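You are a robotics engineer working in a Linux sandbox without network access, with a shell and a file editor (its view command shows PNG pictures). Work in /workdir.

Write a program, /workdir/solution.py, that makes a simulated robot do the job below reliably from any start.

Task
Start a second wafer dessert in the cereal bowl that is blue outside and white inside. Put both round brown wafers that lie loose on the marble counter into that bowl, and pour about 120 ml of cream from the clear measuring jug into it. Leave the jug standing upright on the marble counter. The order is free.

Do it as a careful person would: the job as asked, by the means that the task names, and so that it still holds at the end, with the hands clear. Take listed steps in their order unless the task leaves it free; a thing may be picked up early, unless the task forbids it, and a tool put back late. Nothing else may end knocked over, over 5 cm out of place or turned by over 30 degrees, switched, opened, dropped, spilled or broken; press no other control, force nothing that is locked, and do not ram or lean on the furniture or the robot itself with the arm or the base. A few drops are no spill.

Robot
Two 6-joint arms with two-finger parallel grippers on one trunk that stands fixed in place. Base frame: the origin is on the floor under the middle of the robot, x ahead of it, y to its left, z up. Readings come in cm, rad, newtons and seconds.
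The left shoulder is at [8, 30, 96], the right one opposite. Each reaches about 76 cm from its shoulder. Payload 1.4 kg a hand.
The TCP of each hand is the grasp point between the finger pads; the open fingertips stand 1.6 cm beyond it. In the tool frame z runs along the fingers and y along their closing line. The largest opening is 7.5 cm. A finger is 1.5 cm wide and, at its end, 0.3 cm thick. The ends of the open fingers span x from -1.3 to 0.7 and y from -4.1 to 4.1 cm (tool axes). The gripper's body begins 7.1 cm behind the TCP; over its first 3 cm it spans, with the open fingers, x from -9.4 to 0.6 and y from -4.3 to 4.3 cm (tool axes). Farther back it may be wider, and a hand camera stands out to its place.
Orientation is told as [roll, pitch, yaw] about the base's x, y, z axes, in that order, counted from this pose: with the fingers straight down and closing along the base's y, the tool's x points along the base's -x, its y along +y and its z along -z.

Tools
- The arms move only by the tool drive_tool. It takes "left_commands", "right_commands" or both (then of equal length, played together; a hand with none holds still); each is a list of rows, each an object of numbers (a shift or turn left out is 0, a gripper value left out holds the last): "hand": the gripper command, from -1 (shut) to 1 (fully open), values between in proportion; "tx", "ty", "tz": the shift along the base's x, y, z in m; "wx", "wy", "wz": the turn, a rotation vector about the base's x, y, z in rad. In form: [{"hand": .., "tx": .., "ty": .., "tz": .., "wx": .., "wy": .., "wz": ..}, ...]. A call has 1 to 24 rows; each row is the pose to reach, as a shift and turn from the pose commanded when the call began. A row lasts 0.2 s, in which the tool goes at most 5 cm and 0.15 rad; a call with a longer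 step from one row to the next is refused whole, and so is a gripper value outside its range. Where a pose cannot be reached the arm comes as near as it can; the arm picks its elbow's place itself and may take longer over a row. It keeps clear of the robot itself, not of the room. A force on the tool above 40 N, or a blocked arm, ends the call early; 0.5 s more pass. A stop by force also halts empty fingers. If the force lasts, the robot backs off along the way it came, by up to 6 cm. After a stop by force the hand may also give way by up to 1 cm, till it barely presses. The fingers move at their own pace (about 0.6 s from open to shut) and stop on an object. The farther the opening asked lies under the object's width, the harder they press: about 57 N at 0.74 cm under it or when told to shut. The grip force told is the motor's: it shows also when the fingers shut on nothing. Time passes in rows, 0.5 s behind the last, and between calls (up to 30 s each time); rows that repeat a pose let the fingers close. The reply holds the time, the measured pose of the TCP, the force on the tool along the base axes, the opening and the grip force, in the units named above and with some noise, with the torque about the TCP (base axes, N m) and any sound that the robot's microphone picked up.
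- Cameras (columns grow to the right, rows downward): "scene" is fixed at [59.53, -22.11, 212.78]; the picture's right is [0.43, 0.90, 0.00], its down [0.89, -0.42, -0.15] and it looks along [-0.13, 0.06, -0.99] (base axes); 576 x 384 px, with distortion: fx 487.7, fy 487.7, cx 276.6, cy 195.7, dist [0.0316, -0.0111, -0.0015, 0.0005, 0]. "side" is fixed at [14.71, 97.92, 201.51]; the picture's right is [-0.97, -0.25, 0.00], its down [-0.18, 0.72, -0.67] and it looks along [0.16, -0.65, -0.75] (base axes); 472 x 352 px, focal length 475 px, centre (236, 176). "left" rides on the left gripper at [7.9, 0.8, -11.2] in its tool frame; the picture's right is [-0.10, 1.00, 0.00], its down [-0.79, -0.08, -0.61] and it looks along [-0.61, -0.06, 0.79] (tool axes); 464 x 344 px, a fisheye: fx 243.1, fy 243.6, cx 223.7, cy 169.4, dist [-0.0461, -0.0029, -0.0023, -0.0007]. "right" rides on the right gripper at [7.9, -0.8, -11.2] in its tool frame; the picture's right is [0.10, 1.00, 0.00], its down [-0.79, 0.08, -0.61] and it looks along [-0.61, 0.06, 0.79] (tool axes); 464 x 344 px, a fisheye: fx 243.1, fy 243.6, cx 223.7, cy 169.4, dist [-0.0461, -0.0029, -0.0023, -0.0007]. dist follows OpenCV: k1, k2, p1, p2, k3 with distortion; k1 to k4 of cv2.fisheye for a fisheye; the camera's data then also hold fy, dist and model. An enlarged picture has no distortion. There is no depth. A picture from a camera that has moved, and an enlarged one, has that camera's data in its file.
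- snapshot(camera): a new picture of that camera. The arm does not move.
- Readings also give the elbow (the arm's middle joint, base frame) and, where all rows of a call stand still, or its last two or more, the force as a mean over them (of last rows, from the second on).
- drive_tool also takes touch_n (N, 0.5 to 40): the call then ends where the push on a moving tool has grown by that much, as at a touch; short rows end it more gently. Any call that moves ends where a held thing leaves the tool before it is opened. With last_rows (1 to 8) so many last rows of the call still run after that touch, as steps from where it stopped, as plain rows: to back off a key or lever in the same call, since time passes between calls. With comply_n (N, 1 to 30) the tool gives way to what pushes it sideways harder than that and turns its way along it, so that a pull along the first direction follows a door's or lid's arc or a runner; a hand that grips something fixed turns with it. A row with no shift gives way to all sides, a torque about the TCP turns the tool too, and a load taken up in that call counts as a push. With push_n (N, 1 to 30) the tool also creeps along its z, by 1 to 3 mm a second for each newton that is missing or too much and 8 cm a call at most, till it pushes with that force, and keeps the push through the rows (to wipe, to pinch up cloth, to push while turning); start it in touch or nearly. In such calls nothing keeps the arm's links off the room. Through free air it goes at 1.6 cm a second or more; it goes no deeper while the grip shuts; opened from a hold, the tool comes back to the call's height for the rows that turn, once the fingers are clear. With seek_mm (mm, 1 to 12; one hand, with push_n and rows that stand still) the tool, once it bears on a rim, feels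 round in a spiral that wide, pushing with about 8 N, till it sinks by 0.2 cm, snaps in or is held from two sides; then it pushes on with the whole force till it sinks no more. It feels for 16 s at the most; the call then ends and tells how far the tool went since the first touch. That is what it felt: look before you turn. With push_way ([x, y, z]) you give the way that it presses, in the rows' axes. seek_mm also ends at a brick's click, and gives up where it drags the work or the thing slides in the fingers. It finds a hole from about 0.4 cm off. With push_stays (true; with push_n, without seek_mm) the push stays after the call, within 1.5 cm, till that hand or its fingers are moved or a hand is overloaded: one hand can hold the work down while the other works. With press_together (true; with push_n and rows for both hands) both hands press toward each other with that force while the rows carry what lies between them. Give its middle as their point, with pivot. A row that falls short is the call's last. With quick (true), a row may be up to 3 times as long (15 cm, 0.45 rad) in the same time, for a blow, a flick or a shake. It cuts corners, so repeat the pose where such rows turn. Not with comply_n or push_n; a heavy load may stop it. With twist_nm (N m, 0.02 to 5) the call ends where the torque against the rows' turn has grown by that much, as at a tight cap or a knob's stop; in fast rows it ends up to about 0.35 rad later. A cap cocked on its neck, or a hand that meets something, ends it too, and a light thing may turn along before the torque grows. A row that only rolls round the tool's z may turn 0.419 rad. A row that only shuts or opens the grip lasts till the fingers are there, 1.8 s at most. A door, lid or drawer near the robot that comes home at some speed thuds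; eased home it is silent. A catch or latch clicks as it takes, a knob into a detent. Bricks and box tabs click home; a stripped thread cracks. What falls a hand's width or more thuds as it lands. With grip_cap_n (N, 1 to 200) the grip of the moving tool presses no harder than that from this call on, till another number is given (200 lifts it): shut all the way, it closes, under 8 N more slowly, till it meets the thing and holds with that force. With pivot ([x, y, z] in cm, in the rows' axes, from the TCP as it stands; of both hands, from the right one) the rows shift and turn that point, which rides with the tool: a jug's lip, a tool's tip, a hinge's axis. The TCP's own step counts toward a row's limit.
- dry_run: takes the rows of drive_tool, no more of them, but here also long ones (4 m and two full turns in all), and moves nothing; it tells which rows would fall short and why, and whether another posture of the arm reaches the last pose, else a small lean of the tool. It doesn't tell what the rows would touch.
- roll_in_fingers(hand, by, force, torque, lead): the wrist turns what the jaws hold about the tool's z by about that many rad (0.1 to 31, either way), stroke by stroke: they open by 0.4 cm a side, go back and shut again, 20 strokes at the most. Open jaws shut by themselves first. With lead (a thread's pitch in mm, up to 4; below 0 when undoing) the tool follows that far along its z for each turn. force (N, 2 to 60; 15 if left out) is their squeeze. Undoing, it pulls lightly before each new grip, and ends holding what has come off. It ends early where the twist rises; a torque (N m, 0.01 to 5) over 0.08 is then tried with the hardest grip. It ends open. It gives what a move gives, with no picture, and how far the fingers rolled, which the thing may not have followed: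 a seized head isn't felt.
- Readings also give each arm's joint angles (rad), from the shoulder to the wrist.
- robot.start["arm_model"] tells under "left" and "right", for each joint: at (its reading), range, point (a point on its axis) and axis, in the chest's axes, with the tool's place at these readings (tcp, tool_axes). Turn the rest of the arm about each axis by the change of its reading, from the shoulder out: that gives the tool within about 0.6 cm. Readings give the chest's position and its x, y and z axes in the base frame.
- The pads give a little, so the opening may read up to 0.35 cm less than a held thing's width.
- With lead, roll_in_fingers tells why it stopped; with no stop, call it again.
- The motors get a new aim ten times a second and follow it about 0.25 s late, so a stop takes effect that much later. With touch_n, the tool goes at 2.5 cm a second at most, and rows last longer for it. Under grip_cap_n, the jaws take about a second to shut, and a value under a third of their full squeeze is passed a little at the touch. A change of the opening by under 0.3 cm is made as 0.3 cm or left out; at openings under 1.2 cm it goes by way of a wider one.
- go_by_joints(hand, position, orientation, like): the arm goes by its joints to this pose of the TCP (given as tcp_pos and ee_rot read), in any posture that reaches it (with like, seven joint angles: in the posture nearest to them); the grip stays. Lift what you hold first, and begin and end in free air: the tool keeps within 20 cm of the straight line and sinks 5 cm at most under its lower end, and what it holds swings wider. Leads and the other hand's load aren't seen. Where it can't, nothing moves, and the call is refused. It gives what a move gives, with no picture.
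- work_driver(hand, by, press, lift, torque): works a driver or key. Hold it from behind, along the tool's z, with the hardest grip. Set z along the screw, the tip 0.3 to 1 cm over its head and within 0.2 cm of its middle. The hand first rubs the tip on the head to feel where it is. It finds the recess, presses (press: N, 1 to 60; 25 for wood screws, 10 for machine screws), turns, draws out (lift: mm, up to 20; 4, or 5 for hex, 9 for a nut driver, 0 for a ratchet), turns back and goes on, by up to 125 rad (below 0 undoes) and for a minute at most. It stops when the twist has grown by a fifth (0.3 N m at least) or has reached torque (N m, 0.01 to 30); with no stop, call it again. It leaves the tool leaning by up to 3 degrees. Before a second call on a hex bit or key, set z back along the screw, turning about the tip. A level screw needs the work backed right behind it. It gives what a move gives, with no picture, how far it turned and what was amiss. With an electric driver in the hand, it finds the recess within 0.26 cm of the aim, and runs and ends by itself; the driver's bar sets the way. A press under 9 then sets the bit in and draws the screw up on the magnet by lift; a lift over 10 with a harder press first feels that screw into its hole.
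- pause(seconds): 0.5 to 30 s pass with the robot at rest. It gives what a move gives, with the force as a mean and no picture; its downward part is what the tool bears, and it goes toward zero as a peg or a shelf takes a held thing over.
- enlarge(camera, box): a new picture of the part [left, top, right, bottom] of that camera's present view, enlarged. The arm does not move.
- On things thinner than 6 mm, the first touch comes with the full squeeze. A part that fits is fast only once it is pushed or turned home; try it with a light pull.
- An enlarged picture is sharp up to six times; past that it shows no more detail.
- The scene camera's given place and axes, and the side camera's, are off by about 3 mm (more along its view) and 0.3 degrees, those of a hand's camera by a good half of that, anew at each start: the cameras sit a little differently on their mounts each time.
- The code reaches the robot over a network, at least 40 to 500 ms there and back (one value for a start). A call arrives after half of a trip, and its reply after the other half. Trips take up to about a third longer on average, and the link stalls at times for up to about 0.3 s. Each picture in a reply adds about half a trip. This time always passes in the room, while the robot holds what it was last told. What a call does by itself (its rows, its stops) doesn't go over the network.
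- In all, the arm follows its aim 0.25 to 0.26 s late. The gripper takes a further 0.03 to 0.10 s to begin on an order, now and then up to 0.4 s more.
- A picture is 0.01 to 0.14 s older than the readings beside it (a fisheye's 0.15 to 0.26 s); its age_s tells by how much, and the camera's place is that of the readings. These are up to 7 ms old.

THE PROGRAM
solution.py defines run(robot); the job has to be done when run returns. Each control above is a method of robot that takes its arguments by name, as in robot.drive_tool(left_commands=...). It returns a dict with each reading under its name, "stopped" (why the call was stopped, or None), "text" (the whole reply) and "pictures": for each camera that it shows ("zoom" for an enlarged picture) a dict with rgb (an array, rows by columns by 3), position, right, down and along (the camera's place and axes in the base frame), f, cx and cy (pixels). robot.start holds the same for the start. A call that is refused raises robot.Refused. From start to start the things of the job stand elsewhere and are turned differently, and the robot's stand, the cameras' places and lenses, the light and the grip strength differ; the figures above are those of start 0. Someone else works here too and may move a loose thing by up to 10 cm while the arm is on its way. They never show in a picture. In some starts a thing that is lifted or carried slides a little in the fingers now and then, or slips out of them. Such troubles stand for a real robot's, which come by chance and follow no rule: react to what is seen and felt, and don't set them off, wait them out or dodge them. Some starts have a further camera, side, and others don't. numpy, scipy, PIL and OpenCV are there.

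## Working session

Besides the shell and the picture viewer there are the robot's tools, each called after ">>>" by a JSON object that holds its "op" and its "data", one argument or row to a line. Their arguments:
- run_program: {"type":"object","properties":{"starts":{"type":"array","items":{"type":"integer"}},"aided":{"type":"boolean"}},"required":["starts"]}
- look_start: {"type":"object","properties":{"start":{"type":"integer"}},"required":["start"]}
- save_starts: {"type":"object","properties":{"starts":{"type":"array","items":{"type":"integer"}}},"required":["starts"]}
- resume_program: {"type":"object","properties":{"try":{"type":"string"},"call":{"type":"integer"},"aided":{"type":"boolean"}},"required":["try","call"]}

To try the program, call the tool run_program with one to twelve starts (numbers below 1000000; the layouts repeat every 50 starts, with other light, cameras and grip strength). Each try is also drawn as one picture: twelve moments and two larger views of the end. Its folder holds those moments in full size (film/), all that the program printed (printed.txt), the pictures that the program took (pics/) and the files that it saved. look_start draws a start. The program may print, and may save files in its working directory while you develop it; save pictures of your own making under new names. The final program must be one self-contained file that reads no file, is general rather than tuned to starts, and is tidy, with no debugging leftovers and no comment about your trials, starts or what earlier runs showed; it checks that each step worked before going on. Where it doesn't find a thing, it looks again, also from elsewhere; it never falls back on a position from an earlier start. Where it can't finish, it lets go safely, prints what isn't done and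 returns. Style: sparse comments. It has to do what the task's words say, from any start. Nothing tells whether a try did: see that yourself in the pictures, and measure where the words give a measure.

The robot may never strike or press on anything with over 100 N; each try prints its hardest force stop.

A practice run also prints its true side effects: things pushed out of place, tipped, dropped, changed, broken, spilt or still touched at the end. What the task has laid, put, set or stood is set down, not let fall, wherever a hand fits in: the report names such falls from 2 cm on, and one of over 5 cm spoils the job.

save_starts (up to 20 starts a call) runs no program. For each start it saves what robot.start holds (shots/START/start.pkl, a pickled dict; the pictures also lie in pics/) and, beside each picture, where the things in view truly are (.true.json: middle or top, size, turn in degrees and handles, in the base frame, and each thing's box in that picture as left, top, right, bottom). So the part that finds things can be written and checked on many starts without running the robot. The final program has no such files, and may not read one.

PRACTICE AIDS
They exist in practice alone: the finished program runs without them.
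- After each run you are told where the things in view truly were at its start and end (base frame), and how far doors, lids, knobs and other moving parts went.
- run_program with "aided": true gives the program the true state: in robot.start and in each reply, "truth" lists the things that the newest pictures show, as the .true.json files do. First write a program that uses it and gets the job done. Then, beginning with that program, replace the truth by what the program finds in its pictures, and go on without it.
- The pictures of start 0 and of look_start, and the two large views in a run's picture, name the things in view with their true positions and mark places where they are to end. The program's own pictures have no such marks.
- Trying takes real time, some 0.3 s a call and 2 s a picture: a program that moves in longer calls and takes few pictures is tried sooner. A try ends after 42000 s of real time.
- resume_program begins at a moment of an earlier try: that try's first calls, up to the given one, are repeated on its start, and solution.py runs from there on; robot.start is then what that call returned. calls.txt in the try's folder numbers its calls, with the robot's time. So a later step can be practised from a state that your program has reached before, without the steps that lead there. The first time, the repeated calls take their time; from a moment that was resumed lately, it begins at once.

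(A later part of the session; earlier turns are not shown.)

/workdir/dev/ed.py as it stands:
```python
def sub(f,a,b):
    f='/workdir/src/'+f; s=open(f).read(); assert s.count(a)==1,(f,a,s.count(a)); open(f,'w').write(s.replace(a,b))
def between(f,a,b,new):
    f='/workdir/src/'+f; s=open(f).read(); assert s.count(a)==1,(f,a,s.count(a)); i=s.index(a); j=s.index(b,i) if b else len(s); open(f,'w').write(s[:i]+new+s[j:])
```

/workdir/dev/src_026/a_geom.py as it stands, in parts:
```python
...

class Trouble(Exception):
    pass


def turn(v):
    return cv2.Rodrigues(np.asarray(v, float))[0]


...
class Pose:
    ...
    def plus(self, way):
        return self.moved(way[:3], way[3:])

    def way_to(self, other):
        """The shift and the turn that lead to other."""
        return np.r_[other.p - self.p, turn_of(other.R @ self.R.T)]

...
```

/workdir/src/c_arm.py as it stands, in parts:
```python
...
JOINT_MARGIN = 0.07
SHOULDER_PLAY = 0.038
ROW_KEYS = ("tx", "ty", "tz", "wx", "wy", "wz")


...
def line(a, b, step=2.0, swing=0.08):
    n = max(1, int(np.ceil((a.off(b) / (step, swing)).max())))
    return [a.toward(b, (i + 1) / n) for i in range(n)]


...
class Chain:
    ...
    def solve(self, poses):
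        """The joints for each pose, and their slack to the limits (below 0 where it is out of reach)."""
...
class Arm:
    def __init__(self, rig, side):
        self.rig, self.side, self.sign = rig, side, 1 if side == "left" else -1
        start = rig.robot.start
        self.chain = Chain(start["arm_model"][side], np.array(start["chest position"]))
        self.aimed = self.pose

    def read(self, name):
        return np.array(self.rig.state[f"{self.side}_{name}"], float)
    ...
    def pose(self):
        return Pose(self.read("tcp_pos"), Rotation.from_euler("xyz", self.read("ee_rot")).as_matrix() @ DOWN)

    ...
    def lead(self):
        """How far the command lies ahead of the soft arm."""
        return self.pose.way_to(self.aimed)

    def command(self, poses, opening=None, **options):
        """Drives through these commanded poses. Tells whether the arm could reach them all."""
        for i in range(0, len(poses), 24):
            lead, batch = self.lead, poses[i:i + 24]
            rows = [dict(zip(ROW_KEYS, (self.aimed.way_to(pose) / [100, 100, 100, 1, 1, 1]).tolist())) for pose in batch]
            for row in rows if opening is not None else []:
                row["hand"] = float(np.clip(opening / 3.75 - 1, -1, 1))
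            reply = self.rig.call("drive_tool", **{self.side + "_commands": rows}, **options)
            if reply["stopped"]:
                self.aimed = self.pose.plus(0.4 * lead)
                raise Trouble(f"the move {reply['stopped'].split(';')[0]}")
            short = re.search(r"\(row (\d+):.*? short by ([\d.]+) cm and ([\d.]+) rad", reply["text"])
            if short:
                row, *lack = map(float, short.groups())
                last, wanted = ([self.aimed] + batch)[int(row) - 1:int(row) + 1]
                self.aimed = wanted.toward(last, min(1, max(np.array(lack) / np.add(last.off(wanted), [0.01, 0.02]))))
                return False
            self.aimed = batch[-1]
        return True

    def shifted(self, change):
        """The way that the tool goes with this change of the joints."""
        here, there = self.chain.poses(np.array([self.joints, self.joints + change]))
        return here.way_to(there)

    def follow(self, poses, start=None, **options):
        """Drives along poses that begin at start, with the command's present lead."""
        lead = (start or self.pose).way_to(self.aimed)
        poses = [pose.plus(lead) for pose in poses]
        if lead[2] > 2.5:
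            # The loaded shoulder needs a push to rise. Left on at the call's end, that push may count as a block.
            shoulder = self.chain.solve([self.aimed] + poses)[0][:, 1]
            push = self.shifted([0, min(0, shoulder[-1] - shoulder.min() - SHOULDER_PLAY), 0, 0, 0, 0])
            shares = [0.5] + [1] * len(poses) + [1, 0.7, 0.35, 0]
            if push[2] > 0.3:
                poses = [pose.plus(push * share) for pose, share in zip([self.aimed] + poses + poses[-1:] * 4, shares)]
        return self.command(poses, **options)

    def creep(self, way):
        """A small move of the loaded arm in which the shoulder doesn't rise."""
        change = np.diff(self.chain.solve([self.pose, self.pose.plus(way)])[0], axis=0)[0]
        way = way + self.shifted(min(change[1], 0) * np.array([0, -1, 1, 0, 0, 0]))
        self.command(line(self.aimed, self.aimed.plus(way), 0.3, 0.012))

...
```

```bash
cd /workdir; for r in 026_start7 026_start4 017_start1 017_start16 017_start4; do echo == $r; grep -h " P \| B \|U0\|U1\|calm\|state" runs/$r/log.txt | awk '{ if ($3=="B") {b=$4" "$5" "$6} else if ($3=="P") {print $2,$4,"B",$6,"("b")","J",$8,"T",$10,"=",$12,"r",$14; b=""} else print }' | tail -48 | cut -c1-150; done
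```

```text
== 026_start7
#144 t238 state 2 0.00 [0.00 0.00 0.00]
#147 t247 U0 287.23 0.22
#159 t257 calm 0.88 0.32
#179 t294 calm 0.88 0.32
#180 t294 state 2 0.00 [0.00 0.00 0.00]
#183 t304 U0 288.62 0.22
#197 t315 calm 0.88 0.32
#218 t357 calm 0.88 0.32
#219 t357 state 2 0.00 [0.00 0.00 0.00]
#223 t367 U0 289.01 0.23
#234 t376 calm 0.88 0.32
#250 t403 calm 0.88 0.32
#275 t457 calm 0.88 0.33
#276 t457 state 2 0.00 [0.00 0.00 0.00]
#280 t467 U0 290.15 0.22
#293 t479 calm 0.88 0.32
#311 t509 calm 0.88 0.33
#312 t509 state 2 0.00 [0.00 0.00 0.00]
#316 t520 U0 291.35 0.22
#328 t530 calm 0.88 0.32
#343 t555 calm 0.88 0.32
t572 51.20 B 0.00 (0.90 0.24 0.72) J 0.00 T 0.00 = 0.00 r 0.00
t574 55.06 B 0.00 (0.90 0.20 0.71) J -0.07 T 0.00 = 0.00 r 0.00
t576 56.00 B 0.00 (0.90 0.18 0.68) J 1.40 T 0.00 = 0.00 r 0.00
t578 57.24 B 0.00 (0.90 0.16 0.69) J 4.95 T 0.00 = 0.00 r 0.00
t580 58.28 B 0.00 (0.90 0.16 0.65) J 4.39 T 0.00 = 0.00 r 0.00
t582 58.72 B 0.00 (0.90 0.13 0.65) J 4.57 T 0.00 = 0.00 r 0.00
t584 59.38 B 0.00 (0.90 0.14 0.67) J 7.81 T 0.00 = 0.00 r 0.00
t585 60.16 B 0.00 (0.88 0.12 0.64) J 13.06 T 0.00 = 0.00 r 0.00
t587 60.86 B 14.84 (1.06 0.14 0.62) J 22.53 T 4.37 = 10.44 r 2.47
t589 61.52 B 32.39 (1.42 0.15 0.58) J 34.24 T 18.59 = 28.41 r 6.09
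t591 62.30 B 42.71 (1.60 0.23 0.61) J 45.76 T 37.92 = 43.87 r 8.39
t592 62.45 B 54.00 (1.78 0.23 0.60) J 58.69 T 45.81 = 54.90 r 7.72
t594 62.81 B 64.89 (1.94 0.20 0.62) J 65.06 T 55.98 = 64.60 r 6.93
t595 63.15 B 75.12 (2.08 0.21 0.57) J 74.59 T 65.84 = 75.66 r 6.79
t597 63.55 B 86.01 (2.22 0.22 0.58) J 85.08 T 77.21 = 86.00 r 6.59
t599 63.33 B 89.24 (2.26 0.21 0.57) J 86.88 T 74.27 = 91.33 r 5.16
t600 64.12 B 95.89 (2.34 0.22 0.58) J 89.45 T 89.23 = 96.40 r 4.10
t602 64.46 B 101.02 (2.40 0.22 0.60) J 87.06 T 90.29 = 100.79 r 3.23
t603 65.27 B 106.26 (2.46 0.24 0.58) J 91.70 T 100.02 = 106.53 r 3.51
t605 65.67 B 109.80 (2.50 0.28 0.58) J 92.35 T 100.68 = 110.20 r 2.99
t606 66.64 B 147.62 (2.90 0.27 0.58) J 95.93 T 113.63 = 101.45 r 0.00
t608 67.52 B 155.73 (2.98 0.26 0.57) J 102.49 T 126.38 = 99.79 r 0.00
t610 68.01 B 166.09 (3.08 0.31 0.57) J 113.94 T 137.19 = 108.24 r 1.16
t611 68.43 B 174.53 (3.16 0.28 0.61) J 116.35 T 143.50 = 118.10 r 4.65
#436 t638 U1 147.16 0.23 POURED 144.18
#440 t646 calm 3.20 0.59
#441 t646 state 2 141.67 [118.10 144.18 141.67]
== 026_start4
#6 t8 calm 5.18 0.16
#7 t8 state 0 0.00 
#37 t59 calm 5.18 0.16
#38 t59 state 1 0.00 
#65 t106 calm 5.18 0.15
#66 t106 state 2 0.00 
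#82 t136 calm 5.18 0.15
#83 t136 state 2 0.00 
#86 t145 U0 364.84 0.27
#96 t155 calm 5.18 0.15
#113 t185 calm 0.88 0.22
t203 49.36 B 0.00 (0.90 0.18 0.62) J 0.00 T 0.00 = 0.00 r 0.00
t205 52.38 B 0.00 (0.90 0.14 0.62) J 0.61 T 0.00 = 0.00 r 0.00
t207 53.24 B 0.00 (0.90 0.12 0.57) J 1.12 T 0.00 = 0.00 r 0.00
t209 54.41 B 0.00 (0.92 0.09 0.57) J 0.44 T 0.00 = 0.00 r 0.00
t211 55.45 B nan (0.90 0.05 0.61) J -22.72 T 0.00 = -16.04 r 0.00
t213 56.10 B nan (0.92 0.05 0.60) J 6.98 T 0.00 = -4.42 r 0.00
t215 56.92 B nan (3.34 0.03 0.61) J -5.67 T 0.00 = -3.69 r 0.57
t217 57.23 B nan (2.46 0.05 0.60) J 15.59 T 0.00 = 13.70 r 5.46
t219 58.25 B 81.26 (2.16 0.10 0.56) J 20.96 T 25.32 = 18.90 r 3.37
t221 58.21 B 75.12 (2.08 0.10 0.56) J 38.32 T 31.78 = 38.01 r 7.33
t222 58.27 B nan (2.04 0.08 0.54) J 45.81 T 33.19 = 46.03 r 5.87
t224 59.67 B 60.71 (1.88 0.16 0.56) J 62.64 T 73.51 = 60.44 r 7.10
t226 60.23 B 78.16 (2.12 0.18 0.58) J 74.35 T 90.53 = 76.11 r 7.61
t228 59.59 B 89.24 (2.26 0.16 0.58) J 85.70 T 80.30 = 90.41 r 8.35
t229 59.49 B 90.88 (2.28 0.21 0.58) J 93.56 T 78.89 = 94.82 r 6.03
t231 60.13 B 101.02 (2.40 0.21 0.57) J 101.58 T 97.52 = 100.43 r 4.24
t233 59.87 B 106.26 (2.46 0.18 0.56) J 111.31 T 98.89 = 106.23 r 3.61
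t234 59.93 B 108.02 (2.48 0.18 0.57) J 115.55 T 106.58 = 109.94 r 3.32
t236 60.04 B 118.85 (2.60 0.18 0.53) J 120.69 T 115.15 = 116.80 r 3.27
#192 t271 U1 248.65 0.29 POURED 116.19
#196 t278 calm 2.94 0.35
#197 t278 state 2 116.80 [116.80 116.19 117.02]
== 017_start1
#6 t7 calm 0.90 0.31
#7 t7 state 0 0.00 
#35 t52 calm 0.92 0.29
#36 t52 state 0 0.00 
#76 t110 calm 0.90 0.27
#77 t110 state 1 0.00 
#93 t137 calm 0.90 0.27
#94 t137 state 2 0.00 
#96 t144 U0 412.26 0.30
#109 t155 calm 0.90 0.27
#122 t174 calm 0.90 0.27
t187 46.72 B 0.00 (0.92 0.26 0.92) J 0.00 T 0.00 = 0.00 r 0.00
t189 50.04 B 0.00 (0.92 0.26 0.93) J -2.59 T 0.00 = 0.00 r 0.00
t191 51.90 B 0.00 (0.92 0.27 0.88) J 3.07 T 0.00 = 0.00 r 0.00
t193 52.58 B 0.00 (0.92 0.26 0.89) J 7.93 T 0.00 = 0.00 r 0.00
t195 53.01 B 0.00 (0.92 0.27 0.89) J 12.15 T 0.00 = 0.00 r 0.00
t197 53.61 B 0.00 (0.92 0.27 0.86) J 17.56 T 0.00 = 0.00 r 0.00
t199 54.29 B 0.00 (0.90 0.28 0.88) J 18.47 T 0.00 = 0.00 r 0.00
t201 55.05 B 0.00 (0.92 0.31 0.88) J 17.52 T 0.00 = 0.00 r 0.00
t203 56.13 B 0.00 (0.96 0.27 0.88) J 30.89 T 0.00 = 0.00 r 0.00
t205 56.45 B 25.06 (1.28 0.36 0.86) J 38.53 T 5.54 = 17.46 r 3.86
t207 56.98 B 39.16 (1.54 0.43 0.85) J 56.01 T 18.45 = 37.20 r 7.36
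t209 57.16 B 48.86 (1.70 0.42 0.85) J 67.44 T 22.84 = 52.56 r 8.30
t211 57.52 B 63.49 (1.92 0.51 0.88) J 73.30 T 31.06 = 62.81 r 6.44
t212 57.63 B 76.63 (2.10 0.53 0.89) J 86.88 T 33.66 = 75.49 r 6.77
t214 57.99 B 84.41 (2.20 0.49 0.86) J 92.40 T 42.25 = 86.26 r 6.70
t216 57.99 B 90.88 (2.28 0.54 0.89) J 97.41 T 42.02 = 92.42 r 5.07
t218 58.11 B 95.89 (2.34 0.52 0.88) J 102.64 T 44.95 = 96.68 r 3.51
t220 58.94 B 102.75 (2.42 0.50 0.90) J 105.13 T 64.52 = 102.45 r 3.26
t222 59.41 B 109.80 (2.50 0.61 0.89) J 120.59 T 75.37 = 109.17 r 3.53
t223 59.31 B 120.69 (2.62 0.52 0.89) J 122.48 T 73.21 = 119.39 r 4.70
#205 t254 U1 285.40 0.25 POURED 126.86
#208 t258 calm 3.02 0.59
#209 t258 state 2 124.40 [119.39 126.86 124.40]
== 017_start16
#6 t8 calm 0.90 0.31
#7 t8 state 0 0.00 
#39 t57 calm 0.90 0.29
#40 t57 state 0 0.00 
#68 t106 calm 0.90 0.32
#69 t106 state 0 0.00 
#111 t168 calm 0.90 0.32
#112 t168 state 1 0.00 
#132 t206 calm 0.90 0.32
#133 t206 state 2 0.00 
#135 t213 U0 300.83 0.22
#149 t227 calm 0.90 0.32
#160 t242 calm 0.90 0.32
t256 50.37 B 0.00 (0.92 0.36 0.99) J 0.00 T 0.00 = 0.00 r 0.00
t259 54.76 B 0.00 (0.92 0.36 0.94) J -0.80 T 0.00 = 0.00 r 0.00
t261 56.19 B 0.00 (0.92 0.35 0.90) J 3.98 T 0.00 = 0.00 r 0.00
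t264 56.75 B 0.00 (0.92 0.34 0.90) J 0.83 T 0.00 = 0.00 r 0.00
t266 57.37 B 0.00 (0.92 0.34 0.90) J 3.49 T 0.00 = 0.00 r 0.00
t268 58.03 B 0.00 (0.90 0.35 0.90) J 3.68 T 0.00 = 0.00 r 0.00
t270 58.90 B 0.00 (0.90 0.33 0.90) J 3.76 T 0.00 = 0.00 r 0.00
t273 59.56 B 0.00 (0.90 0.31 0.90) J 5.12 T 0.00 = 0.00 r 0.00
t275 60.40 B 0.00 (1.04 0.41 0.88) J 11.46 T 0.00 = 0.00 r 0.00
t277 61.10 B 25.06 (1.28 0.42 0.90) J 29.63 T 1.66 = 17.80 r 3.32
t279 61.75 B 39.16 (1.54 0.48 0.92) J 39.99 T 15.83 = 37.40 r 6.28
t282 62.30 B 51.40 (1.74 0.55 0.89) J 50.76 T 27.59 = 53.73 r 7.58
t284 62.61 B 64.89 (1.94 0.48 0.90) J 61.30 T 34.03 = 64.57 r 6.27
t286 62.84 B 78.16 (2.12 0.54 0.90) J 71.38 T 39.05 = 78.04 r 6.33
t288 63.03 B 86.01 (2.22 0.50 0.90) J 76.71 T 42.88 = 87.63 r 5.74
t290 63.47 B 89.24 (2.26 0.54 0.92) J 82.59 T 52.10 = 91.67 r 4.00
t292 64.30 B 95.89 (2.34 0.52 0.86) J 87.98 T 68.71 = 95.70 r 2.86
t294 64.19 B 104.50 (2.44 0.51 0.92) J 92.68 T 66.50 = 103.37 r 3.13
t296 64.70 B 106.26 (2.46 0.56 0.92) J 99.43 T 76.64 = 107.95 r 2.97
t298 64.70 B 113.39 (2.54 0.53 0.90) J 108.06 T 76.53 = 113.27 r 2.60
t300 64.91 B 115.20 (2.56 0.54 0.88) J 114.42 T 80.62 = 115.76 r 1.87
t302 64.97 B 130.06 (2.72 0.49 0.89) J 116.03 T 81.80 = 126.97 r 3.47
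#245 t328 U1 168.37 0.28 POURED 132.46
#248 t333 calm 3.06 0.51
#249 t333 state 2 128.16 [126.97 132.46 128.16]
== 017_start4
#6 t8 calm 5.18 0.16
#7 t8 state 0 0.00 
#24 t36 calm 5.18 0.15
#25 t36 state 0 0.00 
#50 t79 calm 5.18 0.16
#51 t79 state 1 0.00 
#82 t126 calm 5.18 0.15
#83 t126 state 2 0.00 
#100 t156 calm 5.18 0.15
#101 t156 state 2 0.00 
#104 t165 U0 365.57 0.27
#114 t174 calm 5.18 0.15
#130 t197 calm 0.88 0.21
t210 49.26 B 0.00 (0.90 0.25 0.71) J 0.00 T 0.00 = 0.00 r 0.00
t213 51.90 B 0.00 (0.90 0.22 0.68) J -0.09 T 0.00 = 0.00 r 0.00
t215 53.06 B 0.00 (0.90 0.20 0.68) J 9.20 T 0.00 = 0.00 r 0.00
t217 54.31 B 0.00 (0.90 0.20 0.65) J 3.92 T 0.00 = 0.00 r 0.00
t219 55.10 B 0.00 (0.90 0.19 0.62) J 3.74 T 0.00 = 0.00 r 0.00
t220 55.78 B 0.00 (0.90 0.18 0.64) J 3.20 T 0.00 = 0.00 r 0.00
t222 56.64 B 0.00 (0.92 0.15 0.62) J 9.80 T 0.00 = 0.00 r 0.00
t224 56.81 B 0.00 (0.90 0.15 0.61) J 17.41 T 0.00 = 0.00 r 0.00
t226 57.76 B 20.22 (1.18 0.16 0.60) J 29.35 T 0.00 = 14.09 r 3.12
t228 58.16 B 38.00 (1.52 0.24 0.60) J 44.21 T 0.00 = 34.46 r 6.92
t230 59.10 B 55.31 (1.80 0.25 0.58) J 52.45 T 21.54 = 55.02 r 10.15
t231 58.87 B 66.32 (1.96 0.16 0.58) J 68.37 T 16.24 = 68.04 r 9.05
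t233 59.05 B 79.70 (2.14 0.22 0.57) J 77.82 T 20.52 = 80.38 r 8.14
t235 59.17 B 89.24 (2.26 0.22 0.58) J 85.53 T 23.12 = 89.92 r 6.77
t237 59.40 B 90.88 (2.28 0.24 0.58) J 86.72 T 28.59 = 94.11 r 4.79
t238 59.63 B 99.29 (2.38 0.23 0.58) J 95.79 T 33.68 = 98.66 r 3.52
t240 59.89 B 109.80 (2.50 0.24 0.58) J 98.83 T 39.37 = 108.02 r 4.01
t242 60.34 B 109.80 (2.50 0.27 0.57) J 107.20 T 49.54 = 112.54 r 3.85
t244 60.08 B 117.02 (2.58 0.22 0.57) J 110.73 T 43.72 = 116.88 r 3.04
t245 60.68 B 124.40 (2.66 0.23 0.56) J 116.86 T 57.28 = 122.91 r 3.00
#212 t278 U1 239.36 0.28 POURED 126.21
#216 t285 calm 3.04 0.35
#217 t285 state 2 126.21 [122.91 126.21 126.28]
```

```bash
cd /workdir; cp -r src dev/src_033; cat dev/ed.py; python3 - <<'E'
import sys; sys.path.insert(0,'dev')
from ed import *
c='src/c_arm.py'
sub('src/a_geom.py','''class Trouble(Exception):
    pass
''','''class Trouble(Exception):
    pass


class Sagged(Trouble):
    """A loaded arm trailed its command too far, was stopped, and has sunk."""
''')
sub(c,'''        self.aimed = self.pose

    def read''','''        self.aimed, self.lost_lead = self.pose, None

    def read''')
sub(c,'''        return self.pose.way_to(self.aimed)

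    def command''','''        return self.pose.way_to(self.aimed) if self.lost_lead is None else self.lost_lead

    def command''')
sub(c,'''            if reply["stopped"]:
                self.aimed = self.pose.plus(0.4 * lead)
''','''            self.lost_lead = None
            if reply["stopped"] and "blocked;" in reply["stopped"] and lead[2] > LOADED:
                self.aimed, self.lost_lead = batch[-1].plus(-lead), lead
                raise Sagged("the arm has sunk under its load")
            if reply["stopped"]:
                self.aimed = self.pose.plus(0.4 * lead)
''')
sub(c,'SHOULDER_PLAY = 0.038\n','SHOULDER_PLAY = 0.038\nLOADED = 2.5\n')
between(c,'        lead = (start or self.pose).way_to(self.aimed)','    def creep','''        lead = start.way_to(self.aimed) if start else self.lead
        poses = [pose.plus(lead) for pose in poses]
        if lead[2] > LOADED:
            # A loaded shoulder sticks: it needs a push to rise, which is taken off again at the end.
            poses = line(self.aimed, poses[0], 2.0, 0.08) + poses[1:]
            shoulder = self.chain.solve([self.pose.plus(lead)] + poses)[0][:, 1]
            push = self.shifted([0, min(0, shoulder[-1] - shoulder.min() - SHOULDER_PLAY), 0, 0, 0, 0])
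            shares = [0.5] + [1] * len(poses) + [1, 0.7, 0.35, 0]
            if push[2] > 0.3:
                poses = [pose.plus(push * share) for pose, share in zip([self.aimed] + poses + poses[-1:] * 4, shares)]
        return self.command(poses, **options)

''')
E
sed -n '/def follow/,/def glide/p' src/c_arm.py
```

```text
def sub(f,a,b):
    f='/workdir/src/'+f; s=open(f).read(); assert s.count(a)==1,(f,a,s.count(a)); open(f,'w').write(s.replace(a,b))
def between(f,a,b,new):
    f='/workdir/src/'+f; s=open(f).read(); assert s.count(a)==1,(f,a,s.count(a)); i=s.index(a); j=s.index(b,i) if b else len(s); open(f,'w').write(s[:i]+new+s[j:])
    def follow(self, poses, start=None, **options):
        """Drives along poses that begin at start, with the command's present lead."""
        lead = (start or self.pose).way_to(self.aimed)
        poses = [pose.plus(lead) for pose in poses]
        if lead[2] > 2.5:
            # The loaded shoulder needs a push to rise. Left on at the call's end, that push may count as a block.
            shoulder = self.chain.solve([self.aimed] + poses)[0][:, 1]
            push = self.shifted([0, min(0, shoulder[-1] - shoulder.min() - SHOULDER_PLAY), 0, 0, 0, 0])
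            shares = [0.5] + [1] * len(poses) + [1, 0.7, 0.35, 0]
            if push[2] > 0.3:
                poses = [pose.plus(push * share) for pose, share in zip([self.aimed] + poses + poses[-1:] * 4, shares)]
        return self.command(poses, **options)

    def creep(self, way):
        """A small move of the loaded arm in which the shoulder doesn't rise."""
        change = np.diff(self.chain.solve([self.pose, self.pose.plus(way)])[0], axis=0)[0]
        way = way + self.shifted(min(change[1], 0) * np.array([0, -1, 1, 0, 0, 0]))
        self.command(line(self.aimed, self.aimed.plus(way), 0.3, 0.012))

    def glide(self, *goals, step=2.0, swing=0.08):Traceback (most recent call last):
  File "<stdin>", line 4, in <module>
  File "/workdir/dev/ed.py", line 2, in sub
    f='/workdir/src/'+f; s=open(f).read(); assert s.count(a)==1,(f,a,s.count(a)); open(f,'w').write(s.replace(a,b))
                           ~~~~^^^
FileNotFoundError: [Errno 2] No such file or directory: '/workdir/src/src/a_geom.py'
```

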